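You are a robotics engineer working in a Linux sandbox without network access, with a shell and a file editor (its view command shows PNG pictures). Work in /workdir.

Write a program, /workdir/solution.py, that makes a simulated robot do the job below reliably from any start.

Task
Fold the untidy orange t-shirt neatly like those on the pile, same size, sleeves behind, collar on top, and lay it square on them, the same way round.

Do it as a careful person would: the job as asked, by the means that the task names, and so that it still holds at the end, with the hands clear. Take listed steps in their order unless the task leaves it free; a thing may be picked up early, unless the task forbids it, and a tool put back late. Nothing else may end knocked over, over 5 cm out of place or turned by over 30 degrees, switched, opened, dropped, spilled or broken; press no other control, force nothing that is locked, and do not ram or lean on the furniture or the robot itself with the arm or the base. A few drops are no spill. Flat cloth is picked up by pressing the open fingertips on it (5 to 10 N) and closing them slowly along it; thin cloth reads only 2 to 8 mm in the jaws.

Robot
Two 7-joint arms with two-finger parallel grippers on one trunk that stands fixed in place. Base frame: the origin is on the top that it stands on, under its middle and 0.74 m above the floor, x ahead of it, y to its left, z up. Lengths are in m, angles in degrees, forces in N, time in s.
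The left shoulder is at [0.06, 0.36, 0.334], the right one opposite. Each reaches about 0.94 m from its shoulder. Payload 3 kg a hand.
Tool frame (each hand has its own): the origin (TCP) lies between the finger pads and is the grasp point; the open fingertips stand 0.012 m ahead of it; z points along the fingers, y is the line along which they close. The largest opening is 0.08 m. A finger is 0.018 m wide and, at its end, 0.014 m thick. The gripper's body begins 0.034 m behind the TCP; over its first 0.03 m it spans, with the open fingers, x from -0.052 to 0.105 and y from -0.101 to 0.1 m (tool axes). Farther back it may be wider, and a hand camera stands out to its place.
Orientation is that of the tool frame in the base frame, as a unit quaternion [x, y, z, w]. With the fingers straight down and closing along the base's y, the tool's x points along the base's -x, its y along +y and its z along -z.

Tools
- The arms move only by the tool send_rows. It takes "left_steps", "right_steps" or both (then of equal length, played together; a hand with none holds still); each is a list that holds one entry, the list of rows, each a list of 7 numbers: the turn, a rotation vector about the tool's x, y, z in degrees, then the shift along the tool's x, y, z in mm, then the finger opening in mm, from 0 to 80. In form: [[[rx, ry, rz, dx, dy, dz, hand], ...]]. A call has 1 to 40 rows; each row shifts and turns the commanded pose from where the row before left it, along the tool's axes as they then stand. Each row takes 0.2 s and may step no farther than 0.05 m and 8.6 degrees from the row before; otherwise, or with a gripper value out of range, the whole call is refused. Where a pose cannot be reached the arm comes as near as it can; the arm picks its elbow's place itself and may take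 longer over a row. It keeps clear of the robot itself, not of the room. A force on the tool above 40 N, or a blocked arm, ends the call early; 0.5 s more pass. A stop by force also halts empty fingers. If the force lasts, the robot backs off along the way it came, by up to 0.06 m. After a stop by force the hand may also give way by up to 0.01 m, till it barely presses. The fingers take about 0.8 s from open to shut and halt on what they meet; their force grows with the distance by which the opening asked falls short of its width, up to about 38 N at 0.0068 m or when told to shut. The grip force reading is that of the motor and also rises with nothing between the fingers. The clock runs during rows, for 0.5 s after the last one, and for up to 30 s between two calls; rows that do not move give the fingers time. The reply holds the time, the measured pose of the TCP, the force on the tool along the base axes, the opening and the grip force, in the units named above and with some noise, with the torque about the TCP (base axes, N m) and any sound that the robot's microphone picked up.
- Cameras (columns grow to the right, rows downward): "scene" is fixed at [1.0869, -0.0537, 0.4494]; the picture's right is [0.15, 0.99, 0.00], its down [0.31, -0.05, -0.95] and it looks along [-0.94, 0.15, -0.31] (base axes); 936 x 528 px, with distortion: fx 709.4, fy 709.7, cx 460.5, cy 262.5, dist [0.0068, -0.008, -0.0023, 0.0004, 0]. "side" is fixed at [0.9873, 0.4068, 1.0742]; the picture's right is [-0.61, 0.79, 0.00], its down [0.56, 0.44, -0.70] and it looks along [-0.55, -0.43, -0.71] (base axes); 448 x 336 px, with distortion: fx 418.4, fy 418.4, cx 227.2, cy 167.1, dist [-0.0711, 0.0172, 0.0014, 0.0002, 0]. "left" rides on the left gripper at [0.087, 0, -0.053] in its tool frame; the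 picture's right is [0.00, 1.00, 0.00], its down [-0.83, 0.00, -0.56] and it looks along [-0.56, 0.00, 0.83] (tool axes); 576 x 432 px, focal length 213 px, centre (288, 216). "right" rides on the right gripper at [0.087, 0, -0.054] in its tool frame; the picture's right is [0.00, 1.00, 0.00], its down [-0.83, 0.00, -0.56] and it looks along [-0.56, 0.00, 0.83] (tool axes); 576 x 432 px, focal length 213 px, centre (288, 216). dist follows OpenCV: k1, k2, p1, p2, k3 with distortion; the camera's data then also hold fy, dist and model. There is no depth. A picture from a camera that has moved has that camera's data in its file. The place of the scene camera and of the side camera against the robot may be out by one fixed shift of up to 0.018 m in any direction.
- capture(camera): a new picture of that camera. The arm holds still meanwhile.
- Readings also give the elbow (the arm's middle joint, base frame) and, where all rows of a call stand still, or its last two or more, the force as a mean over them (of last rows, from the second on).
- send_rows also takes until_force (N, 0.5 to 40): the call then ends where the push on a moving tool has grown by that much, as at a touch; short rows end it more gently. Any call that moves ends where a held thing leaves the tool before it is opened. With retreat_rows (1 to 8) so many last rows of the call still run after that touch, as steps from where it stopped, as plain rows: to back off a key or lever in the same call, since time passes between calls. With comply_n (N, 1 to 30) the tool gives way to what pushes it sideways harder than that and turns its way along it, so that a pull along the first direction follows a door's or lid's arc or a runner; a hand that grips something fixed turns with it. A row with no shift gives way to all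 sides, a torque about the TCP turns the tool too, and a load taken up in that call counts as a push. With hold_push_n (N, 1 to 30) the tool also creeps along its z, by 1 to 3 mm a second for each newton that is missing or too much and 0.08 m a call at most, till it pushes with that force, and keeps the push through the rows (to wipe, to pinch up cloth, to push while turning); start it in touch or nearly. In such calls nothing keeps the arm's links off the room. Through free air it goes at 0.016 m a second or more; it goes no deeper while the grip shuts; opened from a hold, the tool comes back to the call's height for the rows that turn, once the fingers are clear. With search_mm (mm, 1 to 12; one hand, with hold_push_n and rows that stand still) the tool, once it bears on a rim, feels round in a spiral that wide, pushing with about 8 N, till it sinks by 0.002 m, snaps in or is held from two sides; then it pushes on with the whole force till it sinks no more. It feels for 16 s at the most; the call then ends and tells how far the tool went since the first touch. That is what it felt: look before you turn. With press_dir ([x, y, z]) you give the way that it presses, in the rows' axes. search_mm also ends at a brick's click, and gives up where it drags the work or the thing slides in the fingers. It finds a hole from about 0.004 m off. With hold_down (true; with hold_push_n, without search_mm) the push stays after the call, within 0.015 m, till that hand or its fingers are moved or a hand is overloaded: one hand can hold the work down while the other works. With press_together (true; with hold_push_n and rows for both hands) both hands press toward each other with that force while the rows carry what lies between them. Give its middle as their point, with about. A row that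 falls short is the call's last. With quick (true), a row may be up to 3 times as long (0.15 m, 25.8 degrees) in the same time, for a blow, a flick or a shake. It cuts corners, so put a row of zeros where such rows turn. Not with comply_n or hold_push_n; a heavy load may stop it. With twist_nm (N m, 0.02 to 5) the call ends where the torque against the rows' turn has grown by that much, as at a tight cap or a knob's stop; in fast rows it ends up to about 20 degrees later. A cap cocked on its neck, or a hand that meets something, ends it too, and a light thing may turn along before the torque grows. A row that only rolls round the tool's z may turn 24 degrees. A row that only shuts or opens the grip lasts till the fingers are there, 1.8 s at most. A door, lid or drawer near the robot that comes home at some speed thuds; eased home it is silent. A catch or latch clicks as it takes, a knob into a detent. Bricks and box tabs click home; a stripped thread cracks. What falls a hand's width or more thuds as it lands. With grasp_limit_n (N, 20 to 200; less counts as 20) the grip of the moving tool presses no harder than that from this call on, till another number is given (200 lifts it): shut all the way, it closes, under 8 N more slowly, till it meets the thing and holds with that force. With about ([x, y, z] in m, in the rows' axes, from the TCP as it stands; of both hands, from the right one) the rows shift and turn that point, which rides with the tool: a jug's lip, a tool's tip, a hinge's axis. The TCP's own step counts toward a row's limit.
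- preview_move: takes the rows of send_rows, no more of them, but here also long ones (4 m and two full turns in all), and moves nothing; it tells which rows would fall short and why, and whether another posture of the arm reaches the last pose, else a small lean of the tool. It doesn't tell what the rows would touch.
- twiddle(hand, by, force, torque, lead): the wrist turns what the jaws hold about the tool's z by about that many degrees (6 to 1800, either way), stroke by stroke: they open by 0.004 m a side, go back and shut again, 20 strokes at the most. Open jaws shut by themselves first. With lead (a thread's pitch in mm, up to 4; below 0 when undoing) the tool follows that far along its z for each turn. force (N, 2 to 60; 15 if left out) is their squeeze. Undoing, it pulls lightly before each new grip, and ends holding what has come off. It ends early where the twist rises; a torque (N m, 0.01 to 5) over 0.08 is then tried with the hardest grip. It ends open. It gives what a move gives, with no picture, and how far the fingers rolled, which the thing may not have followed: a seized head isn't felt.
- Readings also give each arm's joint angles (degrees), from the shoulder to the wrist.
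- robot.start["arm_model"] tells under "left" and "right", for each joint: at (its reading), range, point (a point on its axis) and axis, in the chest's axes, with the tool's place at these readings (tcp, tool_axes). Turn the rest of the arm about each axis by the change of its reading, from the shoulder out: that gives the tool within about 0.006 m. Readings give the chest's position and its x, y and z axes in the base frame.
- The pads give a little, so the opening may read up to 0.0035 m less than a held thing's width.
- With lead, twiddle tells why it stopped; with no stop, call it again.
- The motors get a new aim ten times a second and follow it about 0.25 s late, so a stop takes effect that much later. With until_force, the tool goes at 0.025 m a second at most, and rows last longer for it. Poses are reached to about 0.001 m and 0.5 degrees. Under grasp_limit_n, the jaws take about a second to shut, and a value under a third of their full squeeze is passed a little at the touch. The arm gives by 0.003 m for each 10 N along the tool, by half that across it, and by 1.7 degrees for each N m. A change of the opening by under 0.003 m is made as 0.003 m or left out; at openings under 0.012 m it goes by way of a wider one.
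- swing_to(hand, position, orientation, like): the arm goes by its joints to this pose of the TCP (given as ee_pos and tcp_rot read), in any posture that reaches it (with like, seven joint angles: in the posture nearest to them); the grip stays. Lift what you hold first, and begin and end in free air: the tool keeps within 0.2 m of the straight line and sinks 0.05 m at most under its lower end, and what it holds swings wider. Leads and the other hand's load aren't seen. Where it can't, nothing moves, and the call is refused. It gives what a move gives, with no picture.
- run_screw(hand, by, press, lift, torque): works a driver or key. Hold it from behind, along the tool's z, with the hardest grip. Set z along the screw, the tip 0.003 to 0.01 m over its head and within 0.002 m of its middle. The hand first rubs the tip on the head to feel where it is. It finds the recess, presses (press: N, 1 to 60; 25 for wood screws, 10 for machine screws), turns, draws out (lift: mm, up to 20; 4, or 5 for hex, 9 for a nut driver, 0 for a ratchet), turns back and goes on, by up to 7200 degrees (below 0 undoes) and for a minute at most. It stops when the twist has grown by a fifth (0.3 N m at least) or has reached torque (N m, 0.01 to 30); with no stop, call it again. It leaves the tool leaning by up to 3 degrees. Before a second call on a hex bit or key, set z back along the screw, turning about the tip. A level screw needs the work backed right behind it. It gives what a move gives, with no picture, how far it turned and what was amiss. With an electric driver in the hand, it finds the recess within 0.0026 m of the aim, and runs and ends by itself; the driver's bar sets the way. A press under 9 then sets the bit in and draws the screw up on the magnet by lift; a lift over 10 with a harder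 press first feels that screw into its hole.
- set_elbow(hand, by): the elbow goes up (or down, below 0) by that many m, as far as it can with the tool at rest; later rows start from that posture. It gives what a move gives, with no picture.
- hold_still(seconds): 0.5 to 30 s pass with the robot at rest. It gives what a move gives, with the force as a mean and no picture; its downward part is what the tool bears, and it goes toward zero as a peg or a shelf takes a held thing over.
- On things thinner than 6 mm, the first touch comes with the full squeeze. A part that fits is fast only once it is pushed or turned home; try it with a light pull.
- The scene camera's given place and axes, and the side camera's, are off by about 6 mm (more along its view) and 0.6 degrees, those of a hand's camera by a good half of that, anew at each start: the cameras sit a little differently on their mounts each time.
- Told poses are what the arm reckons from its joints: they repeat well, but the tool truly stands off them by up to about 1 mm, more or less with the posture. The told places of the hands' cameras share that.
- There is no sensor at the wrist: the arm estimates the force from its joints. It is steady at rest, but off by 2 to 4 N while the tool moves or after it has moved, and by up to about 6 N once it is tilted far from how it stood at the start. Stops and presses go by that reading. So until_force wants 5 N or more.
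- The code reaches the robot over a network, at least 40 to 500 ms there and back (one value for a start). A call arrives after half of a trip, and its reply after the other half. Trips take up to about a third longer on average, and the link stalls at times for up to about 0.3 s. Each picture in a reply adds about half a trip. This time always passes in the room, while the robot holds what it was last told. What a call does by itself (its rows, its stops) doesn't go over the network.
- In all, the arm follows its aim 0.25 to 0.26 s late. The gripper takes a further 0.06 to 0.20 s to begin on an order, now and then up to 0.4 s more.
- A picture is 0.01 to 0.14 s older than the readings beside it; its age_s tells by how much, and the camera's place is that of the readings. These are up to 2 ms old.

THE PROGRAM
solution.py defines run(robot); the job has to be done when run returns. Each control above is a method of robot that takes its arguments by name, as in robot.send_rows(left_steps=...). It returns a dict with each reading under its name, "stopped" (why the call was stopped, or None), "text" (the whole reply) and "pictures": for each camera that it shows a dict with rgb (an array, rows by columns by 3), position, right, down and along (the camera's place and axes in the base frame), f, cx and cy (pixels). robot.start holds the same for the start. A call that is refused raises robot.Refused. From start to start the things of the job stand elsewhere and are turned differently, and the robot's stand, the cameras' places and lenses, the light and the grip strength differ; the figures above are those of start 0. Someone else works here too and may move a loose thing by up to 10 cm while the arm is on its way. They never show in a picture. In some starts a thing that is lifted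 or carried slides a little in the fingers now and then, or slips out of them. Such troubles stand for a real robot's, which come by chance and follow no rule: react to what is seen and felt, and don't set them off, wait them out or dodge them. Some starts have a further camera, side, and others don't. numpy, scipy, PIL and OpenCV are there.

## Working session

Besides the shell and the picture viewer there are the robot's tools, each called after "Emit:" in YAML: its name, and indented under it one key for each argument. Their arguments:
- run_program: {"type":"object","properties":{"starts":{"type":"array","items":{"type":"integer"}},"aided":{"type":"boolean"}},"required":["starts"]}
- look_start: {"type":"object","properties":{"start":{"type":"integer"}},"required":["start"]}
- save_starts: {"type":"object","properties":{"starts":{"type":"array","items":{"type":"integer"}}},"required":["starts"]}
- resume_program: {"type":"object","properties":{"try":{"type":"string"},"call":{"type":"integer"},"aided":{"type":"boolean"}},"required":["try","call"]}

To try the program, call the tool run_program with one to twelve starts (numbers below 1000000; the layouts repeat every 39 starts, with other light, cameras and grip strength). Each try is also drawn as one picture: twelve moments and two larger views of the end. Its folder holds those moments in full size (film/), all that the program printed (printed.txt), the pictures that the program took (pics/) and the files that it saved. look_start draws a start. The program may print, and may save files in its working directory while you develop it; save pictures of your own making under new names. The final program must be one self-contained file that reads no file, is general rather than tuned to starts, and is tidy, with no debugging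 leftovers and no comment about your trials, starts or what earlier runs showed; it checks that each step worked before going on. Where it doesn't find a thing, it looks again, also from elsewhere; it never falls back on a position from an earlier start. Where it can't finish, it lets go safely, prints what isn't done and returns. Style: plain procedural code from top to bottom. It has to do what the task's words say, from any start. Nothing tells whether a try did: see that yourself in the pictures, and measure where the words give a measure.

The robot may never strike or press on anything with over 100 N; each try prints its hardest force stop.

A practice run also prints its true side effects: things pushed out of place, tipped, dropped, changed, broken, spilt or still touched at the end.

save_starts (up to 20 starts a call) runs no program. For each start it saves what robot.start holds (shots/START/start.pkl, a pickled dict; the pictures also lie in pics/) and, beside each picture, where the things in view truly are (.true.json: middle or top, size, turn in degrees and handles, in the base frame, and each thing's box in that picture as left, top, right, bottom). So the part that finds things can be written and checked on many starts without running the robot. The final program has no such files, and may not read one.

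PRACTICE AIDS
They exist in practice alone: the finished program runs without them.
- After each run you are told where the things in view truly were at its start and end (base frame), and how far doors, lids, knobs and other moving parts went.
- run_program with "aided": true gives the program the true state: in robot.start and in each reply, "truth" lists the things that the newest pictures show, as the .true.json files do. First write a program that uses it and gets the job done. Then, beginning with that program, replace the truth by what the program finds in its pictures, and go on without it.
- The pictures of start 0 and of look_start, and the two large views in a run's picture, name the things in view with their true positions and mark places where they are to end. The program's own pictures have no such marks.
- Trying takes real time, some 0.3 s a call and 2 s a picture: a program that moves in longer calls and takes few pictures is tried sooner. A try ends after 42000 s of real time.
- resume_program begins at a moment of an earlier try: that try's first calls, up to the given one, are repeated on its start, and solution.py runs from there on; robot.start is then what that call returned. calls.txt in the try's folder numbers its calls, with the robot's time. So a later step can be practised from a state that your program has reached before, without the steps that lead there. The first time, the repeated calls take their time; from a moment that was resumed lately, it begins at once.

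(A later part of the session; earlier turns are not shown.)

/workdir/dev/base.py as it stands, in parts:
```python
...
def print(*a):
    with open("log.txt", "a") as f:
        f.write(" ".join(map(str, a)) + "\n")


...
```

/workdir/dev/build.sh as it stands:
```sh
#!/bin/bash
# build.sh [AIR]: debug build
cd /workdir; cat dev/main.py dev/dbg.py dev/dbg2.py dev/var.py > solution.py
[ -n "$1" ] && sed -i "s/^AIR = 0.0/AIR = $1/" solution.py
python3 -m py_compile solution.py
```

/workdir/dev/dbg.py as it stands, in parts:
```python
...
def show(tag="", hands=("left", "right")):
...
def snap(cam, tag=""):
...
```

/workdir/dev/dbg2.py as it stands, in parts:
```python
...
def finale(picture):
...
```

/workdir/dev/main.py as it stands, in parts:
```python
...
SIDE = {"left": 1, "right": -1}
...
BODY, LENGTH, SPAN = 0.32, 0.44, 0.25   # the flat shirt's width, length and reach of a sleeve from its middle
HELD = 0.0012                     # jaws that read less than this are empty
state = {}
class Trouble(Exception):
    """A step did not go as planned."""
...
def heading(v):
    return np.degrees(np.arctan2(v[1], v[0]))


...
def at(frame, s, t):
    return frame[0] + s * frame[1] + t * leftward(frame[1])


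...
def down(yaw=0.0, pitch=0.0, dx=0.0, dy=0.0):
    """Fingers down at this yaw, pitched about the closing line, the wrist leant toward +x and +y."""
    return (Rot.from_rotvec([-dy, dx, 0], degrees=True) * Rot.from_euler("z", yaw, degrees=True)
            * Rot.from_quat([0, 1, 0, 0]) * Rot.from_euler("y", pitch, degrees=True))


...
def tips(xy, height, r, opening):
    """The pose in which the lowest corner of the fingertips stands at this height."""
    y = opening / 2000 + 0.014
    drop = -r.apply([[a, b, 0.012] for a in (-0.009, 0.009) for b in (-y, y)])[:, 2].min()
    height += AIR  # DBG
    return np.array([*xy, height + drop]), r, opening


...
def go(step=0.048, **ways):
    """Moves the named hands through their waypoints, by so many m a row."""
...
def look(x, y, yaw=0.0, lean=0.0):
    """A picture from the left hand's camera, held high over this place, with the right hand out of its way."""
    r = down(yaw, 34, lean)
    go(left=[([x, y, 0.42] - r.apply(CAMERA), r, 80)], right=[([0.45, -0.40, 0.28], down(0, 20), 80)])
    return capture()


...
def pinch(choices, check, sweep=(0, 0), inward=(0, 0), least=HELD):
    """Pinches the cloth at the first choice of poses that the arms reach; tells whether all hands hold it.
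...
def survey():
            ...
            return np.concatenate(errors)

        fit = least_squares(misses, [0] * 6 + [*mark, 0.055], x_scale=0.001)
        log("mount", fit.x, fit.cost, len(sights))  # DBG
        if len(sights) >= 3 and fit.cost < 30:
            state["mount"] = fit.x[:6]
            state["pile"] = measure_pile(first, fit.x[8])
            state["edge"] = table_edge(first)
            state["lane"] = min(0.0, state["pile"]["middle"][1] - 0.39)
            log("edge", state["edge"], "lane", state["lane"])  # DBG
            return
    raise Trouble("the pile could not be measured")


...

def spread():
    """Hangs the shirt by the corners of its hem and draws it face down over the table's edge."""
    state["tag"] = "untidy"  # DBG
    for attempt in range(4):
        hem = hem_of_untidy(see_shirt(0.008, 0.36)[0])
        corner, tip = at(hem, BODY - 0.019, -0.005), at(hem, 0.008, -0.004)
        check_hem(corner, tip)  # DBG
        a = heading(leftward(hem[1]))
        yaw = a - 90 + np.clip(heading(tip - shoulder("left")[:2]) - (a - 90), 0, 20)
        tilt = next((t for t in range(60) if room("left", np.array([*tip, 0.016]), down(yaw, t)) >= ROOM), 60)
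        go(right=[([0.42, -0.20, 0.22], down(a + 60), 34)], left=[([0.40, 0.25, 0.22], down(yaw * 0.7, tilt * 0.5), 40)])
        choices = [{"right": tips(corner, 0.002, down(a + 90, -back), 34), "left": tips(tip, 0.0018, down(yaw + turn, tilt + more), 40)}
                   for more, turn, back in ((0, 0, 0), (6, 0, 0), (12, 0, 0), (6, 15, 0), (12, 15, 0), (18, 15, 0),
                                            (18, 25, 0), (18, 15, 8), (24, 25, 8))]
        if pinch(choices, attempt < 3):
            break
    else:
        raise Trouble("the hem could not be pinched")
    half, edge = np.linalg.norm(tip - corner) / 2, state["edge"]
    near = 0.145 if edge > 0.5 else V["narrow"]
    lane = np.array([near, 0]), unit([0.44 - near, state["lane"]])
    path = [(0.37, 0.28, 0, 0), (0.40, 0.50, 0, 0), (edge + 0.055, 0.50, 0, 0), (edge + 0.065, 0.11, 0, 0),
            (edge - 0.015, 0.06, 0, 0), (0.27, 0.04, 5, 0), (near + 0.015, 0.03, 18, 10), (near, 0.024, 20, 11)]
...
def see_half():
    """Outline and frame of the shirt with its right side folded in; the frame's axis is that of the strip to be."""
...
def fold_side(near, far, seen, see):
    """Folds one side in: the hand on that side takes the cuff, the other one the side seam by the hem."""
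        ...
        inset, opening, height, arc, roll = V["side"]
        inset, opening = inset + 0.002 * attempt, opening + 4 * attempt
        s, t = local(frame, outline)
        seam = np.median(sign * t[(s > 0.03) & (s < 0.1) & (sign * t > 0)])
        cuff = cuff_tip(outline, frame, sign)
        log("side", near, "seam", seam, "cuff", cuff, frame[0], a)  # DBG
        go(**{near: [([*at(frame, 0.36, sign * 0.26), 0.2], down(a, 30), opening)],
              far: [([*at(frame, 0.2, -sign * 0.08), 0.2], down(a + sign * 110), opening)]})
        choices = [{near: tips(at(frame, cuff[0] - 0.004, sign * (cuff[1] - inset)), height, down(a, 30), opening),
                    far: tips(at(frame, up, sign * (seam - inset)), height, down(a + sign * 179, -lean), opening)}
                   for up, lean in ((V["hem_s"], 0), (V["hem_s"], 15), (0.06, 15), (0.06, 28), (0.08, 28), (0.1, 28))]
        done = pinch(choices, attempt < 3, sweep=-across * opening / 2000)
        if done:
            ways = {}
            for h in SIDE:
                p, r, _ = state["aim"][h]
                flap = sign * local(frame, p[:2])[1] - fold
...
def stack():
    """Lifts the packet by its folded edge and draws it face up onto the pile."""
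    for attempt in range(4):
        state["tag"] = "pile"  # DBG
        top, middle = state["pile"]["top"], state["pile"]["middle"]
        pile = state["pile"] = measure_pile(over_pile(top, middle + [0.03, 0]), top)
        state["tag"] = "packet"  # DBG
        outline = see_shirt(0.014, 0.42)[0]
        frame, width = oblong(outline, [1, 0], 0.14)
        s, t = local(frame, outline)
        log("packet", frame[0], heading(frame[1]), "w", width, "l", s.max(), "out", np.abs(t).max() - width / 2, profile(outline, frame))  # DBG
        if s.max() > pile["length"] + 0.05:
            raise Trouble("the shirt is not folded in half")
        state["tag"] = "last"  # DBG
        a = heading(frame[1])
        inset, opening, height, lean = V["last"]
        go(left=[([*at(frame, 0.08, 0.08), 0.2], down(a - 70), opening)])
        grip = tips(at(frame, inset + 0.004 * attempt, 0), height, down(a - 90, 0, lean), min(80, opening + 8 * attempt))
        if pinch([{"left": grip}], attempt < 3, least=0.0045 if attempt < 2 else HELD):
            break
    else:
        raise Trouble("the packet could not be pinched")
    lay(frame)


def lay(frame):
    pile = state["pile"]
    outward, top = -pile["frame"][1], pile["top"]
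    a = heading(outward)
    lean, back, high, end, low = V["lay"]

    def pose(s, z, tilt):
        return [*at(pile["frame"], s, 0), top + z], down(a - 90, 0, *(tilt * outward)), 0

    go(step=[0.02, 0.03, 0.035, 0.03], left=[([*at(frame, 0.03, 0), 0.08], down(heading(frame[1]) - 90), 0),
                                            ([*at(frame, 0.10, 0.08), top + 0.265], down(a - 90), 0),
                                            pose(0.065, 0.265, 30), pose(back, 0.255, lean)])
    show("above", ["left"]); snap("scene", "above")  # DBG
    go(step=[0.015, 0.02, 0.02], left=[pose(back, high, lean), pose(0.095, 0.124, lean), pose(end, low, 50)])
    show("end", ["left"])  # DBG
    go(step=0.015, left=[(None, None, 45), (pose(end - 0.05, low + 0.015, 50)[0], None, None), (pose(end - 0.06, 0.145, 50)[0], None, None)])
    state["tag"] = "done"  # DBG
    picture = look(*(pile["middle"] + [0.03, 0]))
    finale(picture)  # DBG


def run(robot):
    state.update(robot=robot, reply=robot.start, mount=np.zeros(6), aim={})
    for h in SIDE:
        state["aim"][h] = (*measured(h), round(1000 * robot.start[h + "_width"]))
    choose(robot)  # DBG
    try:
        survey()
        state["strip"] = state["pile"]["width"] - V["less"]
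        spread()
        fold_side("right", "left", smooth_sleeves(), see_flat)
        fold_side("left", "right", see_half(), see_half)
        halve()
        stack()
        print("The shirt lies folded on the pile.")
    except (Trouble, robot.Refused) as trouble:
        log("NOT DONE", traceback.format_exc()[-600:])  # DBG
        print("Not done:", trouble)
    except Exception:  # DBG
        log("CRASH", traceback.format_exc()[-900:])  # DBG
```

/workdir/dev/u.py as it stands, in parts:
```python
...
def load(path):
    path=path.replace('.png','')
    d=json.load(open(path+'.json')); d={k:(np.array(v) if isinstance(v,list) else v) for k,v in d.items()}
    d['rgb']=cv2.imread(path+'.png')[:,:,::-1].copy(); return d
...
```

```bash
cd /workdir; grep -A60 -m1 '^half' runs/013_start22/log.txt | cut -c1-200 | head -40; python3 - <<'E'
import json,glob
for f in sorted(glob.glob('/workdir/runs/013_start22/s*.json')):
    d=json.load(open(f)); print(f[-24:], [(t['centre'],t.get('yaw')) for t in d['truth'] if 'folded' in t['name']])
E
python3 - <<'E'
import json,glob,re,numpy as np
for k in range(39):
    try: d=json.load(open(glob.glob(f'/workdir/shots/{k}/pics/*scene.true.json')[0]))
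    except Exception as e: print(k,e); continue
    T=d if isinstance(d,list) else d.get('things',d)
    sh=[t for t in T if t['name']=='orange t-shirt']; pl=[t for t in T if 'folded' in t['name']]
    if sh: 
        c=np.array(sh[0]['own_corners']); u=c[1,:2]-c[0,:2]
        print(k,'H1',c[0,:2],'H2',c[1,:2],'dir',round(np.degrees(np.arctan2(u[1],u[0]))),'pile',max(pl,key=lambda t:t['centre'][2])['centre'] if pl else None)
E
```

```text
half [0.1137, 0.0228] 1.5 2.761 w 0.248 rough 0.003
side left seam 0.1583 cuff [0.3191, 0.2531] [0.1155, -0.0132] 2.761
overlap 0.8533
# down t=110.5 real=1373 
    l [0.4202, 0.2491, 0.0195] e [1.9, 0.3, 3.6] F [3.4, 2.5, 10.0] w 0.0302 0.2 [20, 25, -5, 138, 13, 47, 6]
    r [0.1483, 0.142, 0.0146] e [0.2, 1.1, 1.6] F [0.5, 0.0, 4.9] w 0.0302 0.7 [50, 34, 25, 130, -39, 22, -75]
# shut t=117.5 real=1570 
    l [0.4198, 0.234, 0.019] e [0.8, 0.2, 2.8] F [2.3, 3.4, 8.9] w 0.0017 36.4 [20, 26, -4, 137, 14, 47, 7]
    r [0.1488, 0.1277, 0.0148] e [-0.0, 1.8, 1.8] F [-0.8, 3.0, 5.6] w 0.0037 4.1 [49, 33, 25, 133, -40, 21, -74]
# over t=120.7 real=1666 
    l [0.4314, -0.0464, 0.033] e [-1.1, -0.2, 1.0] F [1.9, 0.8, 0.8] w 0.0017 35.6 [36, 40, 7, 107, 20, 57, 30]
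    r [0.1538, 0.036, 0.0313] e [0.6, 0.8, -0.7] F [-0.8, 2.9, -0.5] w 0.0036 3.8 [44, 22, 24, 150, -43, 13, -74]
    truth {'centre': [0.334, 0.0, 0.007], 'top_z': 0.025, 'own_corners': [[0.115, -0.037, 0.012], [0.124, 0.009, 0.015], [0.44, -0.046, 0.023], [0.44, 0.047, 0.019]], 'lies_open': 0.52, 'neck': [0.532
strip [0.1096, -0.0092] 2.25 w 0.1793 l 0.4337 out 0.0024 [[-88, 86], [-89, 90], [-89, 89], [-91, 89], [-91, 90], [-89, 90], [-89, 89], [-88, 88], [-86, 77]]
overlap 0.9624
# down t=140.4 real=1816 
    l [0.1193, 0.0605, 0.0162] e [0.4, -0.3, 2.2] F [2.1, 2.6, 9.7] w 0.0398 0.0 [80, 17, -7, 168, -23, -5, 8]
    r [0.125, -0.0783, 0.0162] e [0.6, 0.1, 2.2] F [-1.4, 1.5, 7.9] w 0.0397 0.1 [45, 20, 13, 160, -87, 4, 52]
# shut t=141.8 real=1885 
    l [0.1191, 0.06, 0.0166] e [0.2, -0.8, 2.4] F [2.2, 0.5, 7.9] w 0.0029 36.0 [79, 17, -6, 168, -24, -5, 8]
    r [0.1256, -0.0775, 0.0163] e [1.2, 0.9, 2.3] F [0.7, 1.1, 8.7] w 0.0035 36.7 [45, 19, 13, 161, -85, 4, 50]
# over t=149.0 real=2229 
    l [0.5115, 0.0748, 0.0418] e [-0.1, -1.5, -0.2] F [1.9, -1.9, -0.5] w 0.0028 35.8 [21, 29, 6, 131, -56, 12, -8]
    r [0.5176, -0.0634, 0.0395] e [0.5, -0.4, -2.5] F [0.8, 2.9, 1.9] w 0.0034 35.6 [41, 30, -10, 132, -26, 6, -33]
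    truth {'centre': [0.425, 0.001, 0.012], 'top_z': 0.037, 'own_corners': [[0.56, -0.036, -0.011], [0.545, 0.042, 0.004], [0.43, -0.048, 0.02], [0.428, 0.044, 0.015]], 'lies_open': 0.27, 'neck': [0.5
pile [0.4322, 0.3677] 177.1777 w 0.1776 l 0.2148 z 0.0562 mark [0.0656, 0.0013]
packet [0.3385, -0.0022] 2.0 w 0.1808 l 0.2133 out 0.0031 [[-93, 91], [-90, 90], [-91, 90], [-90, 84]]
overlap 0.9579
# down t=168.6 real=2445 
    l [0.3538, -0.0019, 0.0202] e [0.3, -0.2, -0.2] F [1.4, -0.1, 1.4] w 0.0448 0.0 [29, 28, 15, 139, -54, 15, 7]
# shut t=170.8 real=2551 
    l [0.3541, -0.002, 0.0206] e [0.6, -0.3, 0.2] F [1.2, 1.3, 2.8] w 0.007 22.8 [29, 28, 16, 139, -53, 15, 6]
# above t=177.0 real=2878 
    l [0.2245, 0.3787, 0.3121] e [2.0, 0.6, 0.9] F [0.2, 0.9, -1.1] w 0.0066 21.4 [-14, -38, 12, 157, 0, 106, -101]
    truth {'centre': [0.22, 0.376, 0.226], 'top_z': 0.32, 'own_corners': [[0.247, 0.348, 0.084], [0.234, 0.388, 0.097], [0.222, 0.335, 0.225], [0.219, 0.423, 0.223]], 'lies_open': 0.1, 'neck': [0.184,
# end t=182.0 real=3055 
    l [0.4286, 0.3685, 0.1007] e [1.4, 0.5, 0.5] F [0.4, 1.0, 0.6] w 0.0066 21.8 [-15, 25, 15, 125, -8, 82, -87]
    truth {'centre': [0.354, 0.366, 0.082], 'top_z': 0.114, 'own_corners': [[0.254, 0.335, 0.093], [0.254, 0.386, 0.089], [0.35, 0.316, 0.072], [0.349, 0.422, 0.082]], 'lies_open': 0.22, 'neck': [0.25
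final 0.0762 s -0.0108 -0.0101 t -0.0014 0.0052 mark [0.0498, 0.0055]
# STOP t=192.4 real=3138 
t22/s01_survey_left.json [([0.323, 0.382, 0.052], 90.0), ([0.31, 0.383, 0.031], 91.0), ([0.319, 0.38, 0.01], 89.0)]
t22/s02_survey_left.json [([0.323, 0.382, 0.052], 90.0), ([0.31, 0.383, 0.031], 91.0), ([0.319, 0.38, 0.01], 89.0)]
t22/s03_survey_left.json [([0.323, 0.382, 0.052], 90.0), ([0.31, 0.383, 0.031], 91.0), ([0.319, 0.38, 0.01], 89.0)]
t22/s04_survey_left.json [([0.323, 0.382, 0.052], 90.0), ([0.31, 0.383, 0.031], 91.0), ([0.319, 0.38, 0.01], 89.0)]
t22/s05_untidy_left.json []
t22/s06_untidy_left.json [([0.323, 0.382, 0.052], 90.0), ([0.31, 0.383, 0.031], 91.0), ([0.319, 0.38, 0.01], 89.0)]
art22/s07_flat_left.json []
art22/s08_flat_left.json []
/s09_sideright_left.json []
10_foldedright_left.json []
2/s11_sideleft_left.json [([0.323, 0.382, 0.052], 90.0), ([0.319, 0.38, 0.01], 89.0), ([0.31, 0.383, 0.031], 91.0)]
s12_foldedleft_left.json []
rt22/s13_halve_left.json [([0.325, 0.374, 0.052], 87.0), ([0.314, 0.38, 0.031], 88.0), ([0.321, 0.376, 0.01], 85.0)]
art22/s14_pile_left.json [([0.325, 0.374, 0.052], 87.0), ([0.314, 0.38, 0.031], 88.0), ([0.321, 0.376, 0.01], 85.0)]
t22/s15_packet_left.json []
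art22/s16_last_left.json [([0.325, 0.374, 0.052], 87.0), ([0.321, 0.376, 0.01], 85.0), ([0.314, 0.38, 0.031], 88.0)]
t22/s17_above_scene.json [([0.325, 0.374, 0.052], 87.0), ([0.314, 0.38, 0.031], 88.0), ([0.321, 0.376, 0.01], 85.0)]
art22/s18_done_left.json [([0.325, 0.374, 0.052], 87.0), ([0.314, 0.38, 0.031], 88.0), ([0.321, 0.376, 0.01], 85.0)]
rt22/s19_done_scene.json [([0.325, 0.374, 0.052], 87.0), ([0.314, 0.38, 0.031], 88.0), ([0.321, 0.376, 0.01], 85.0)]
rt22/s20_inner_left.json [([0.325, 0.374, 0.052], 87.0), ([0.314, 0.38, 0.031], 88.0), ([0.321, 0.376, 0.01], 85.0)]
0 H1 [ 0.279 -0.062] H2 [0.243 0.258] dir 96 pile [0.323, 0.432, 0.052]
1 H1 [ 0.293 -0.071] H2 [0.231 0.245] dir 101 pile [0.323, 0.432, 0.052]
2 H1 [ 0.19  -0.063] H2 [0.24  0.255] dir 81 pile [0.323, 0.432, 0.052]
3 H1 [ 0.229 -0.061] H2 [0.176 0.256] dir 99 pile [0.323, 0.432, 0.052]
4 H1 [ 0.3   -0.099] H2 [0.237 0.217] dir 101 pile [0.323, 0.432, 0.052]
5 H1 [ 0.212 -0.088] H2 [0.155 0.228] dir 100 pile [0.323, 0.382, 0.052]
6 H1 [ 0.219 -0.096] H2 [0.166 0.221] dir 99 pile [0.323, 0.432, 0.052]
7 H1 [ 0.211 -0.054] H2 [0.243 0.266] dir 84 pile [0.323, 0.432, 0.052]
8 H1 [ 0.191 -0.066] H2 [0.183 0.255] dir 91 pile [0.323, 0.432, 0.052]
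9 H1 [ 0.241 -0.093] H2 [0.103 0.198] dir 115 pile [0.323, 0.432, 0.052]
10 H1 [ 0.305 -0.082] H2 [0.272 0.238] dir 96 pile [0.323, 0.432, 0.052]
11 H1 [ 0.28  -0.078] H2 [0.28  0.244] dir 90 pile [0.323, 0.432, 0.052]
12 H1 [ 0.268 -0.089] H2 [0.231 0.231] dir 97 pile [0.323, 0.432, 0.052]
13 H1 [ 0.176 -0.062] H2 [0.268 0.246] dir 73 pile [0.323, 0.432, 0.052]
14 H1 [ 0.279 -0.076] H2 [0.291 0.245] dir 88 pile [0.323, 0.432, 0.052]
15 H1 [ 0.267 -0.103] H2 [0.174 0.205] dir 107 pile [0.323, 0.432, 0.052]
16 H1 [ 0.203 -0.001] H2 [0.232 0.32 ] dir 85 pile [0.273, 0.482, 0.052]
17 H1 [ 0.235 -0.093] H2 [0.155 0.219] dir 104 pile [0.323, 0.432, 0.052]
18 H1 [ 0.292 -0.178] H2 [0.187 0.126] dir 109 pile [0.323, 0.332, 0.052]
19 H1 [ 0.224 -0.041] H2 [0.291 0.274] dir 78 pile [0.323, 0.432, 0.052]
20 H1 [ 0.196 -0.056] H2 [0.214 0.265] dir 87 pile [0.323, 0.432, 0.052]
21 H1 [ 0.222 -0.038] H2 [0.073 0.247] dir 118 pile [0.273, 0.482, 0.052]
22 H1 [ 0.265 -0.134] H2 [0.148 0.166] dir 111 pile [0.323, 0.382, 0.052]
23 H1 [ 0.23  -0.084] H2 [0.319 0.225] dir 74 pile [0.323, 0.432, 0.052]
24 H1 [ 0.271 -0.067] H2 [0.166 0.237] dir 109 pile [0.323, 0.432, 0.052]
25 H1 [ 0.2   -0.117] H2 [0.167 0.203] dir 96 pile [0.323, 0.382, 0.052]
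26 H1 [ 0.249 -0.046] H2 [0.298 0.272] dir 81 pile [0.323, 0.432, 0.052]
27 H1 [ 0.252 -0.055] H2 [0.157 0.252] dir 107 pile [0.323, 0.432, 0.052]
28 H1 [ 0.215 -0.134] H2 [0.235 0.187] dir 86 pile None
29 H1 [ 0.213 -0.078] H2 [0.158 0.239] dir 100 pile [0.323, 0.432, 0.052]
30 H1 [ 0.301 -0.034] H2 [0.265 0.286] dir 96 pile [0.323, 0.432, 0.052]
31 H1 [ 0.219 -0.053] H2 [0.248 0.268] dir 85 pile [0.323, 0.432, 0.052]
32 H1 [ 0.247 -0.067] H2 [0.165 0.244] dir 105 pile [0.323, 0.432, 0.052]
33 H1 [ 0.281 -0.023] H2 [0.248 0.297] dir 96 pile [0.323, 0.432, 0.052]
34 H1 [ 0.253 -0.105] H2 [0.228 0.215] dir 94 pile [0.323, 0.432, 0.052]
35 H1 [ 0.205 -0.063] H2 [0.115 0.246] dir 106 pile [0.323, 0.432, 0.052]
36 H1 [ 0.275 -0.094] H2 [0.164 0.209] dir 110 pile [0.323, 0.432, 0.052]
37 H1 [ 0.29 -0.04] H2 [0.232 0.277] dir 100 pile [0.323, 0.432, 0.052]
38 H1 [ 0.179 -0.042] H2 [0.211 0.278] dir 84 pile [0.323, 0.432, 0.052]
```

```bash
cd /workdir; cp dev/main.py keep/main_013.py; python3 - <<'E'
import re
s=open('dev/main.py').read()

# hem pinch
s=s.replace('''        corner, tip = at(hem, BODY - 0.019, -0.005), at(hem, 0.008, -0.004)
''','''        shift, wide, low = V["h1"]
        corner, tip = at(hem, BODY - 0.019, -0.005 + shift), at(hem, 0.008, -0.004)
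''')
s=s.replace('''down(a + 60), 34)]''','''down(a + 60), wide)]''')
s=s.replace('''tips(corner, 0.002, down(a + 90, -back), 34), "left": tips(tip, 0.0018, down(yaw + turn, tilt + more), 40)}''',
 '''tips(corner, low, down(a + 90, -back), wide), "left": tips(tip, 0.0018, down(yaw + turn, tilt + more), 40)}''')
s=s.replace('''((0, 0, 0), (6, 0, 0), (12, 0, 0), (6, 15, 0), (12, 15, 0), (18, 15, 0),
                                            (18, 25, 0), (18, 15, 8), (24, 25, 8))]
        if pinch(choices, attempt < 3):''','''((0, 0, 0), (6, 0, 0), (12, 0, 0), (12, 0, 8), (6, 15, 0), (12, 15, 0), (18, 0, 10),
                                            (18, 15, 8), (24, 15, 12), (24, 25, 12))]
        if pinch(choices, attempt < 3, inward=(0.035, 0)):''')
s=s.replace('''state["pile"]["middle"][1] - 0.39)''','''state["pile"]["middle"][1] - 0.405)''')

# cuff pinch turned away from the pile
s=s.replace('''        choices = [{near: tips(at(frame, cuff[0] - 0.004, sign * (cuff[1] - inset)), height, down(a, 30), opening),''',
'''        turned = a - V["turn"] * (near == "left")
        choices = [{near: tips(at(frame, cuff[0] - 0.004 - V["cuff_s"] * (near == "left"), sign * (cuff[1] - inset)), height, down(turned, 30), opening),''')

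a=s.index('        inset, opening, height, lean = V["last"]')
b=s.index('def run(robot):')
s=s[:a]+'''        inset, opening, height, lean = V["last"]
        half, pitch = V["half"], dict(left=V["pitch"][0], right=V["pitch"][1])
        go(**{h: [([*at(frame, 0.06, sign * 0.14), 0.2], down(a - sign * 70), opening)] for h, sign in SIDE.items()})
        grips = {h: tips(at(frame, inset + 0.004 * attempt, sign * half), height, down(a - sign * 90, pitch[h], lean), opening + 8 * attempt)
                 for h, sign in SIDE.items()}
        if pinch([grips], attempt < 3, least=0.004 if attempt < 2 else HELD):
            break
    else:
        raise Trouble("the packet could not be pinched")
    lay(frame)


def lay(frame):
    pile = state["pile"]
    outward, top = -pile["frame"][1], pile["top"]
    top += AIR  # DBG
    a = heading(outward)
    lean, back, high, end, low, last = V["lay"]
    half, pitch = V["half"] + V["taut"], dict(left=V["pitch"][2], right=V["pitch"][3])

    def pose(h, s, z, tilt, share=1.0):
        return [*at(pile["frame"], s, -SIDE[h] * half), top + z], down(a - SIDE[h] * 90, pitch[h] * share, *(tilt * outward)), 0

    go(step=[0.02, 0.03, 0.035, 0.03],
       **{h: [([*at(frame, 0.03, sign * V["half"]), 0.08], None, 0),
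              ([*at(frame, 0.10, 0.04 + sign * half), top + 0.265], down(a - sign * 90, pitch[h] / 2), 0),
              pose(h, 0.065, 0.265, 30, 0.7), pose(h, back, 0.255, lean, 0.7)] for h, sign in SIDE.items()})
    show("above"); snap("scene", "above")  # DBG
    go(step=[0.015, 0.02, 0.02], **{h: [pose(h, back, high, lean, 0.7), pose(h, (back + end) / 2 - 0.012, 0.124, (lean + last) / 2, 0.85), pose(h, end, low, last)] for h in SIDE})
    show("end")  # DBG
    go(step=0.015, **{h: [(None, None, V["open"]), (pose(h, end - 0.025, low + 0.02, last)[0], None, None),
                          (pose(h, end - 0.03, 0.145, last)[0], None, None)] for h in SIDE})
    go(right=[([0.45, 0.0, 0.28], down(45, 10), 80)])
    state["tag"] = "done"  # DBG
    picture = look(*(pile["middle"] + [0.03, 0]))
    finale(picture)  # DBG


'''+s[b:]
s=s.replace('''        spread()
        fold_side("right"''','''        if V.get("only"): return only()  # DBG
        spread()
        fold_side("right"''')
open('dev/main.py','w').write(s)
E
cat >> dev/dbg2.py <<'E'


def only():
    for step in V["only"]:
        if step == "spread": spread()
        if step == "stack": stack()
        if step == "left": state["tag"] = "foldedright"; fold_side("left", "right", see_half(), see_half)
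E
cat > dev/var.py <<'E'

AIR = 0.0
V = {}
BASE = dict(narrow=0.135, h1=(0.0, 44, 0.002), stroke=[(0.006, 0.003, 50), (0.004, 0.002, 50)], side=(0.008, 36, 0.0012, 0.8, 0), turn=30, cuff_s=0.0, hem_s=0.04, bend=(0.004, 0.004), less=-0.002,
            halve=(0.012, 40, 0.002, 0.02), crease=0.044, last=(0.014, 45, 0.003, -5), half=0.068, taut=0.002, pitch=(0, -12, -8, -32), lay=(50, 0.222, 0.204, 0.017, 0.04, 30), open=36)
BASE["only"] = ["spread", "left", "stack"]
VARIANTS = {16: dict(lay=(65, 0.222, 0.204, 0.017, 0.04, 30))}
E
grep -n "def check_hem" -A6 dev/dbg2.py; grep -n "def hem_of_untidy" -A16 dev/main.py | tail -5; dev/build.sh 0.03
```

```text
14:def check_hem(g1, g2):
15-    if state.get("truth"):
16-        c = np.array(truth()["own_corners"])[:, :2]
17-        u = unit(c[1] - c[0]); n = np.array([u[1], -u[0]])
18-        log("hem error u,n", np.round(1000 * np.array([[(g - w) @ u, (g - w) @ n] for g, w in ((g1, c[0] + 0.015 * u + 0.014 * n), (g2, c[1] - 0.014 * u + 0.005 * n))]), 1))
19-
20-
416-        raise Trouble("the corners of the hem can't be made out")
417-    return corner, 2 * (hem @ fold[1]) * fold[1] - hem
418-
419-
420-def spread():
```

```bash
cd /workdir; sed -i 's/h1=(0.0, 44, 0.002)/h1=(-0.002, 44, 0.002)/' dev/var.py; dev/build.sh 0.03
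```

```text
(no output)
```

Emit:
run_program:
  starts: [0,9,16,18,21,22,35]
  aided: true

```text
start 0: the program ran to its end; ended at 99 s after 50 calls; force stops 0; side effects: none; picture: runs/014_start0/film.png
truly, at the start (base frame, m): orange t-shirt middle [0.304, -0.005, 0.006], its own corners (two of the hem, then the upper outer ends) [[0.279, -0.062, 0.013], [0.243, 0.258, 0.013], [0.282, -0.024, 0.017], [0.384, -0.023, 0.021]], the middle of its top edge [0.242, -0.182, 0.002], 60% lying open; folded orange t-shirt middle [0.323, 0.432, 0.052], turned 90.0 degrees; folded orange t-shirt middle [0.31, 0.433, 0.031], turned 91.0 degrees; folded orange t-shirt middle [0.319, 0.43, 0.01], turned 89.0 degrees
truly, at the end (base frame, m): orange t-shirt middle [0.304, -0.005, 0.006], its own corners (two of the hem, then the upper outer ends) [[0.279, -0.062, 0.013], [0.243, 0.258, 0.013], [0.282, -0.024, 0.017], [0.384, -0.023, 0.021]], the middle of its top edge [0.242, -0.182, 0.002], 60% lying open; folded orange t-shirt middle [0.323, 0.432, 0.052], turned 90.0 degrees; folded orange t-shirt middle [0.31, 0.433, 0.031], turned 91.0 degrees; folded orange t-shirt middle [0.319, 0.43, 0.01], turned 89.0 degrees

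start 9: the program ran to its end; ended at 95 s after 50 calls; force stops 0; side effects: none; picture: runs/014_start9/film.png
truly, at the start (base frame, m): orange t-shirt middle [0.247, -0.031, 0.006], its own corners (two of the hem, then the upper outer ends) [[0.241, -0.093, 0.013], [0.103, 0.198, 0.013], [0.232, -0.055, 0.017], [0.328, -0.021, 0.021]], the middle of its top edge [0.245, -0.218, 0.002], 60% lying open; folded orange t-shirt middle [0.323, 0.432, 0.052], turned 90.0 degrees; folded orange t-shirt middle [0.31, 0.433, 0.031], turned 91.0 degrees; folded orange t-shirt middle [0.319, 0.43, 0.01], turned 89.0 degrees
truly, at the end (base frame, m): orange t-shirt middle [0.247, -0.031, 0.006], its own corners (two of the hem, then the upper outer ends) [[0.241, -0.093, 0.013], [0.103, 0.198, 0.013], [0.232, -0.055, 0.017], [0.328, -0.021, 0.021]], the middle of its top edge [0.245, -0.218, 0.002], 60% lying open; folded orange t-shirt middle [0.323, 0.432, 0.052], turned 90.0 degrees; folded orange t-shirt middle [0.31, 0.433, 0.031], turned 91.0 degrees; folded orange t-shirt middle [0.319, 0.43, 0.01], turned 89.0 degrees

start 16: the program ran to its end; ended at 98 s after 50 calls; force stops 0; side effects: none; picture: runs/014_start16/film.png
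truly, at the start (base frame, m): orange t-shirt middle [0.239, 0.05, 0.006], its own corners (two of the hem, then the upper outer ends) [[0.203, -0.001, 0.013], [0.232, 0.32, 0.013], [0.214, 0.036, 0.017], [0.315, 0.017, 0.021]], the middle of its top edge [0.144, -0.111, 0.002], 60% lying open; folded orange t-shirt middle [0.273, 0.482, 0.052], turned 90.0 degrees; folded orange t-shirt middle [0.26, 0.483, 0.031], turned 91.0 degrees; folded orange t-shirt middle [0.269, 0.48, 0.01], turned 89.0 degrees
truly, at the end (base frame, m): orange t-shirt middle [0.239, 0.05, 0.006], its own corners (two of the hem, then the upper outer ends) [[0.203, -0.001, 0.013], [0.232, 0.32, 0.013], [0.214, 0.036, 0.017], [0.315, 0.017, 0.021]], the middle of its top edge [0.144, -0.111, 0.002], 60% lying open; folded orange t-shirt middle [0.273, 0.482, 0.052], turned 90.0 degrees; folded orange t-shirt middle [0.26, 0.483, 0.031], turned 91.0 degrees; folded orange t-shirt middle [0.269, 0.48, 0.01], turned 89.0 degrees

start 18: the program ran to its end; ended at 70 s after 38 calls; force stops 0; side effects: none; picture: runs/014_start18/film.png
truly, at the start (base frame, m): orange t-shirt middle [0.305, -0.117, 0.006], its own corners (two of the hem, then the upper outer ends) [[0.292, -0.178, 0.013], [0.187, 0.126, 0.013], [0.287, -0.14, 0.017], [0.387, -0.117, 0.021]], the middle of its top edge [0.283, -0.303, 0.002], 60% lying open; folded orange t-shirt middle [0.323, 0.332, 0.052], turned 90.0 degrees; folded orange t-shirt middle [0.31, 0.333, 0.031], turned 91.0 degrees
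truly, at the end (base frame, m): orange t-shirt middle [0.305, -0.117, 0.006], its own corners (two of the hem, then the upper outer ends) [[0.292, -0.178, 0.013], [0.187, 0.126, 0.013], [0.287, -0.14, 0.017], [0.387, -0.117, 0.021]], the middle of its top edge [0.283, -0.303, 0.002], 60% lying open; folded orange t-shirt middle [0.323, 0.332, 0.052], turned 90.0 degrees; folded orange t-shirt middle [0.31, 0.333, 0.031], turned 91.0 degrees; folded orange t-shirt middle [0.319, 0.33, 0.01], turned 89.0 degrees
Not done: the cloth is out of reach

start 21: the program ran to its end; ended at 41 s after 34 calls; force stops 0; side effects: none; picture: runs/014_start21/film.png
truly, at the start (base frame, m): orange t-shirt middle [0.225, 0.024, 0.006], its own corners (two of the hem, then the upper outer ends) [[0.222, -0.038, 0.013], [0.073, 0.247, 0.013], [0.211, -0.001, 0.017], [0.306, 0.037, 0.021]], the middle of its top edge [0.231, -0.163, 0.002], 60% lying open; folded orange t-shirt middle [0.273, 0.482, 0.052], turned 90.0 degrees; folded orange t-shirt middle [0.26, 0.483, 0.031], turned 91.0 degrees; folded orange t-shirt middle [0.269, 0.48, 0.01], turned 89.0 degrees
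truly, at the end (base frame, m): orange t-shirt middle [0.225, 0.024, 0.006], its own corners (two of the hem, then the upper outer ends) [[0.222, -0.038, 0.013], [0.073, 0.247, 0.013], [0.211, -0.001, 0.017], [0.306, 0.037, 0.021]], the middle of its top edge [0.231, -0.163, 0.002], 60% lying open; folding chart middle [-0.16, 0.15, 0.098], turned 90.0 degrees; folded orange t-shirt middle [0.273, 0.482, 0.052], turned 90.0 degrees; folded orange t-shirt middle [0.26, 0.483, 0.031], turned 91.0 degrees; folded orange t-shirt middle [0.269, 0.48, 0.01], turned 89.0 degrees
Pinching again: a pose is out of reach
Not done: stopped in row 2 (left hand): the arm was blocked (arm near the robot's body); the commanded pose is now the measured one

start 22: the program ran to its end; ended at 105 s after 50 calls; force stops 0; side effects: none; picture: runs/014_start22/film.png
truly, at the start (base frame, m): orange t-shirt middle [0.275, -0.073, 0.006], its own corners (two of the hem, then the upper outer ends) [[0.265, -0.134, 0.013], [0.148, 0.166, 0.013], [0.258, -0.096, 0.017], [0.357, -0.069, 0.021]], the middle of its top edge [0.261, -0.26, 0.002], 60% lying open; folded orange t-shirt middle [0.323, 0.382, 0.052], turned 90.0 degrees; folded orange t-shirt middle [0.31, 0.383, 0.031], turned 91.0 degrees; folded orange t-shirt middle [0.319, 0.38, 0.01], turned 89.0 degrees
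truly, at the end (base frame, m): orange t-shirt middle [0.275, -0.073, 0.006], its own corners (two of the hem, then the upper outer ends) [[0.265, -0.134, 0.013], [0.148, 0.166, 0.013], [0.258, -0.096, 0.017], [0.357, -0.069, 0.021]], the middle of its top edge [0.261, -0.26, 0.002], 60% lying open; folded orange t-shirt middle [0.323, 0.382, 0.052], turned 90.0 degrees; folded orange t-shirt middle [0.31, 0.383, 0.031], turned 91.0 degrees; folded orange t-shirt middle [0.319, 0.38, 0.01], turned 89.0 degrees

start 35: the program ran to its end; ended at 96 s after 51 calls; force stops 0; side effects: none; picture: runs/014_start35/film.png
truly, at the start (base frame, m): orange t-shirt middle [0.22, -0.003, 0.006], its own corners (two of the hem, then the upper outer ends) [[0.205, -0.063, 0.013], [0.115, 0.246, 0.013], [0.201, -0.024, 0.017], [0.302, -0.006, 0.021]], the middle of its top edge [0.189, -0.187, 0.002], 61% lying open; folded orange t-shirt middle [0.323, 0.432, 0.052], turned 90.0 degrees; folded orange t-shirt middle [0.31, 0.433, 0.031], turned 91.0 degrees; folded orange t-shirt middle [0.319, 0.43, 0.01], turned 89.0 degrees
truly, at the end (base frame, m): orange t-shirt middle [0.22, -0.003, 0.006], its own corners (two of the hem, then the upper outer ends) [[0.205, -0.063, 0.013], [0.115, 0.246, 0.013], [0.201, -0.024, 0.017], [0.302, -0.006, 0.021]], the middle of its top edge [0.189, -0.187, 0.002], 61% lying open; folded orange t-shirt middle [0.323, 0.432, 0.052], turned 90.0 degrees; folded orange t-shirt middle [0.31, 0.433, 0.031], turned 91.0 degrees; folded orange t-shirt middle [0.319, 0.43, 0.01], turned 89.0 degrees
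```

```bash
cd /workdir; for k in 18 21; do echo == $k; grep -v truth runs/014_start$k/log.txt | cut -c1-300 | tail -42; done; for k in 0 16 22 35; do echo == $k; grep -E 'preview' runs/014_start$k/log.txt | cut -c1-200; grep -A2 -E '^# (above|end)' runs/014_start$k/log.txt | cut -c1-170; done; python3 dev/s.py 014 - above_scene 3 620
```

```text
== 18
edge 0.526 lane -0.074
untidy 0.0862 [0.1958, 0.1246] -69.1533 0.4828
hem error u,n [[1.4, -3.7], [1.7, -0.9]]
overlap 0.8902
# down t=21.0 real=84 
    r [0.2972, -0.1595, 0.044] e [0.8, -0.3, 0.0] F [0.1, -0.4, 1.4] w 0.0439 0.0 [34, 9, 3, 169, -13, 2, -61]
    l [0.1939, 0.1153, 0.0446] e [-1.0, -0.4, 0.2] F [-0.4, -0.9, 1.1] w 0.04 0.0 [41, 6, 15, 172, -17, 6, 12]
# shut t=22.1 real=87 
    r [0.2971, -0.1595, 0.0439] e [0.7, -0.3, -0.1] F [0.1, -0.4, 1.5] w 0.0 29.3 [34, 9, 3, 169, -13, 2, -61]
    l [0.1939, 0.1153, 0.0446] e [-1.0, -0.4, 0.2] F [-0.5, -0.9, 1.2] w 0.0 29.8 [40, 6, 15, 172, -17, 6, 12]
# laid t=33.9 real=120 
    l [0.1808, 0.1415, 0.0545] e [0.1, -0.6, 0.5] F [0.7, -0.2, 1.5] w 0.0 29.3 [38, 3, 20, 168, 20, 31, -65]
    r [0.1096, -0.1431, 0.0538] e [0.3, -1.0, -0.2] F [1.5, 1.0, 0.9] w 0.0 29.0 [41, 1, 32, 171, 28, 31, -31]
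half [0.1214, 0.0414] -14.25 -14.0859 w 0.25 rough 0.0
side left seam 0.1595 cuff [0.33, 0.25] [0.113, 0.008] -14.0859
overlap 0.0
# down t=49.4 real=176 
    l [0.4878, 0.1634, 0.0464] e [-0.3, -0.0, 0.3] F [-0.3, -1.1, 1.9] w 0.036 0.0 [25, 31, 2, 120, -11, 59, -8]
    r [0.1887, 0.1449, 0.0423] e [0.0, -0.3, -0.9] F [0.2, -1.2, 0.9] w 0.036 0.0 [53, 29, 20, 131, -24, 23, -72]
# shut t=51.7 real=184 
    l [0.4833, 0.146, 0.0461] e [-0.4, 0.0, 0.0] F [0.7, -0.5, 0.6] w 0.0 29.4 [26, 32, 3, 119, -10, 60, -7]
    r [0.1844, 0.127, 0.0429] e [0.1, -0.8, -0.3] F [-0.1, -0.6, 0.6] w 0.0 29.1 [53, 27, 20, 134, -25, 22, -71]
# over t=54.6 real=196 
    l [0.4213, -0.1094, 0.0609] e [1.4, -1.2, -1.1] F [0.4, -1.2, 0.5] w 0.0 30.0 [43, 47, 10, 88, -4, 76, 10]
    r [0.1648, 0.0482, 0.0621] e [0.2, -1.0, 0.1] F [0.4, 0.2, 0.5] w 0.0 29.6 [48, 16, 23, 150, -23, 16, -72]
pile [0.4305, 0.3324] -179.8363 w 0.1787 l 0.2164 z 0.0554 mark [0.066, 0.0012]
packet [0.3215, -0.0444] -14.0 w 0.1819 l 0.2251 out 0.0002 [[-90, 91], [-90, 91], [-91, 90], [-91, 90]]
preview left hand would fall short: row 5 (row 5: the arm would meet the other arm; short by 0.013 m and 0.0 degrees; another posture of the arm reaches the last pose)
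NOT DONE Traceback (most recent call last):
  File "solution.py", line 652, in run
    if V.get("only"): return only()  # DBG
                             ~~~~^^
  File "solution.py", line 762, in only
    if step == "stack": stack()
                        ~~~~~^^
  File "solution.py", line 611, in stack
    if pinch([grips], attempt < 3, least=0.004 if attempt < 2 else HELD):
       ~~~~~^^^^^^^^^^^^^^^^^^^^^^^^^^^^^^^^^^^^^^^^^^^^^^^^^^^^^^^^^^^^
  File "solution.py", line 327, in pinch
    raise Trouble("the cloth is out of reach")
<run_path>.Trouble: the cloth is out of reach

== 21
21 {'narrow': 0.135, 'h1': (-0.002, 44, 0.002), 'stroke': [(0.006, 0.003, 50), (0.004, 0.002, 50)], 'side': (0.008, 36, 0.0012, 0.8, 0), 'turn': 30, 'cuff_s': 0.0, 'hem_s': 0.04, 'bend': (0.004, 0.004), 'less': -0.002, 'halve': (0.012, 40, 0.002, 0.02), 'crease': 0.044, 'last': (0.014, 45, 0.003, -5
mount [0.0007, -0.0021, 0.0039, -0.0007, -0.0013, 0.0019, 0.3149, 0.4802, 0.0563] 0.997 4
pile [0.3819, 0.4828] -179.2516 w 0.1789 l 0.2166 z 0.0563 mark [0.0678, 0.0011]
edge 0.478 lane 0.0
untidy 0.0872 [0.0826, 0.2466] -60.223 0.4741
hem error u,n [[0.7, -1.3], [1.0, -0.4]]
preview left hand would fall short: row 9 (row 9: the arm would meet the robot's body; short by 0.009 m and 0.0 degrees; no clear posture reaches the last pose from here; it does with the tool turned by [13.0, -1.0, -8.0] degrees about the base axes)
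preview left hand would fall short: row 9, 10, 11 (row 9: the arm would meet the robot's body; short by 0.007 m and 0.0 degrees; no clear posture reaches the last pose from here; it does with the tool turned by [13.0, -1.0, -8.0] degrees about the base axes)
overlap 0.77
# STOP t=24.1 real=98 
    l [0.0843, 0.2384, 0.0577] e [1.2, 0.7, 11.8] F [0.1, -0.2, 0.4] w 0.04 0.0 [19, 18, 42, 165, -8, 59, 14]
    r [0.2274, -0.0187, 0.0603] e [1.4, -0.6, 16.3] F [-1.5, 0.8, -0.5] w 0.044 0.0 [68, 11, -3, 159, 4, 11, -58]
    text: ['right hand out of reach, approached as far as the arm can: row 2 (row 2: the arm would meet the other arm; short by 0.005 m and 0.0 degrees)']
PINCH FAILED
untidy 0.0872 [0.0827, 0.2461] -60.1408 0.4743
hem error u,n [[0.3, -0.9], [0.6, -0.5]]
preview left hand would fall short: row 9 (row 9: the arm would meet the robot's body; short by 0.006 m and 0.0 degrees; no clear posture reaches the last pose from here; it does with the tool turned by [13.0, -1.0, -8.0] degrees about the base axes)
preview left hand would fall short: row 9, 10 (row 9: the arm would meet the robot's body; short by 0.006 m and 0.0 degrees; no clear posture reaches the last pose from here; it does with the tool turned by [13.0, 0.0, -8.0] degrees about the base axes)
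preview right hand would fall short: row 10 (row 10: the arm would meet the other arm; short by 0.017 m and 0.0 degrees; another posture of the arm reaches the last pose)
preview left hand would fall short: row 9 (row 9: the arm would meet the robot's body; short by 0.006 m and 0.0 degrees; no clear posture reaches the last pose from here; it does with the tool turned by [12.0, 0.0, -9.0] degrees about the base axes)
preview left hand would fall short: row 8, 9 (row 8: the arm would meet the robot's body; short by 0.006 m and 0.0 degrees; no clear posture reaches the last pose from here; it does with the tool turned by [24.0, 6.0, -16.0] degrees about the base axes)
preview left hand would fall short: row 8, 9 (row 8: the arm would meet the robot's body; short by 0.006 m and 0.0 degrees; no clear posture reaches the last pose from here; it does with the tool turned by [23.0, 7.0, -18.0] degrees about the base axes)
preview left hand would fall short: row 7, 9 (row 7: the arm would meet the other arm; short by 0.005 m and 1.0 degrees; no clear posture reaches the last pose from here; it does with the tool turned by [12.0, 1.0, -9.0] degrees about the base axes)
preview left hand would fall short: row 8, 9 (row 8: the arm would meet the robot's body; short by 0.005 m and 0.0 degrees; no clear posture reaches the last pose from here; it does with the tool turned by [22.0, 8.0, -19.0] degrees about the base axes)
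overlap 0.8816
# STOP t=40.7 real=159 stopped in row 2 (left hand): the arm was blocked (arm near the robot's body); the commanded pose is now the measured one
    l [0.1135, 0.2366, 0.1084] e [30.3, -0.6, 41.9] F [-0.5, -0.4, 0.6] w 0.04 0.2 [10, 15, 40, 159, 0, 78, 11]
    r [0.2588, -0.0194, 0.111] e [32.3, -1.0, 43.4] F [-0.8, 0.6, -0.6] w 0.044 0.0 [51, 2, 11, 158, 36, 17, -92]
    text: ["stopped in row 2 (left hand): the arm was blocked (arm near the robot's body); the commanded pose is now the measured one"]
NOT DONE ead()
                         ~~~~~~^^
  File "solution.py", line 435, in spread
    if pinch(choices, attempt < 3, inward=(0.035, 0)):
       ~~~~~^^^^^^^^^^^^^^^^^^^^^^^^^^^^^^^^^^^^^^^^^
  File "solution.py", line 331, in pinch
    go(step=0.03, **{h: way[1:2] for h, way in ways.items()})
    ~~^^^^^^^^^^^^^^^^^^^^^^^^^^^^^^^^^^^^^^^^^^^^^^^^^^^^^^^
  File "solution.py", line 175, in go
    raise Trouble(reply["stopped"] or "a pose is out of reach")
<run_path>.Trouble: stopped in row 2 (left hand): the arm was blocked (arm near the robot's body); the commanded pose is now the measured one

== 0
# above t=84.4 real=291 
    l [0.2123, 0.5034, 0.3398] e [2.1, 0.6, 0.3] F [1.1, 0.7, 0.8] w 0.0 26.2 [-2, -32, -22, 148, -20, 113, -102]
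    r [0.2103, 0.3637, 0.3385] e [0.5, 0.9, -1.0] F [3.3, 0.7, 0.8] w 0.0 29.6 [44, 36, 32, 82, 39, 64, -27]
# end t=88.9 real=313 
    l [0.4174, 0.5026, 0.1241] e [2.2, 0.3, -0.4] F [0.5, 0.0, -0.3] w 0.0 26.2 [3, 12, -23, 137, 2, 63, -111]
    r [0.4163, 0.363, 0.1227] e [1.5, 0.7, -1.8] F [0.9, -0.7, 2.4] w 0.0 29.7 [43, 61, 23, 66, 29, 48, -47]
== 16
# above t=84.7 real=319 
    l [0.1572, 0.5506, 0.3408] e [-0.4, 0.9, -1.7] F [1.6, 2.3, -0.9] w 0.0 30.6 [-15, -25, -18, 149, -29, 118, -111]
    r [0.1614, 0.4104, 0.3426] e [1.9, 0.7, 0.1] F [0.6, 1.0, -3.6] w 0.0 27.9 [52, 45, 28, 70, 51, 70, -24]
# end t=89.2 real=339 
    l [0.3622, 0.5518, 0.1251] e [-0.4, -0.7, -2.4] F [-0.2, 0.8, -0.8] w 0.0 30.8 [-10, 8, -19, 143, -5, 61, -113]
    r [0.3665, 0.4117, 0.1273] e [2.0, -0.8, -0.2] F [-0.4, 0.3, -1.7] w 0.0 28.1 [53, 64, 16, 58, 35, 49, -44]
== 22
# above t=90.2 real=334 
    l [0.2061, 0.4484, 0.342] e [-1.0, -1.4, 0.8] F [1.2, 1.3, -0.9] w 0.0 26.3 [7, -38, -24, 151, -14, 116, -92]
    r [0.2096, 0.3092, 0.3417] e [0.7, -0.6, 0.5] F [-4.2, -0.8, -0.8] w 0.0 27.5 [39, 26, 32, 95, 45, 64, -34]
# end t=95.1 real=358 
    l [0.4129, 0.4522, 0.1267] e [0.8, -0.2, 0.5] F [0.5, -0.2, -0.6] w 0.0 26.2 [14, 9, -28, 141, 5, 62, -106]
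    r [0.4142, 0.3129, 0.1255] e [0.3, 0.5, -0.7] F [-4.3, -0.4, -0.1] w 0.0 27.7 [38, 52, 24, 82, 34, 45, -54]
== 35
preview left hand would fall short: row 10 (row 10: the arm would meet the robot's body; short by 0.004 m and 0.0 degrees; no clear posture reaches the last pose from here; it does with the tool turne
# above t=83.1 real=307 
    l [0.2075, 0.5017, 0.3416] e [-1.6, -0.1, 0.2] F [-0.5, 1.6, 0.4] w 0.0 16.7 [0, -34, -24, 148, -20, 114, -101]
    r [0.2077, 0.3612, 0.3427] e [-1.2, -0.6, 1.3] F [0.0, -4.0, 1.0] w 0.0 16.6 [44, 35, 32, 83, 39, 63, -27]
# end t=87.5 real=327 
    l [0.4132, 0.5019, 0.1262] e [-0.9, 0.4, -0.2] F [-1.0, 1.3, -1.7] w 0.0 15.9 [6, 11, -27, 138, 2, 63, -111]
    r [0.414, 0.3615, 0.1269] e [0.1, 0.0, 0.5] F [-0.2, -2.0, 1.7] w 0.0 16.6 [43, 59, 22, 68, 31, 47, -48]
5
```

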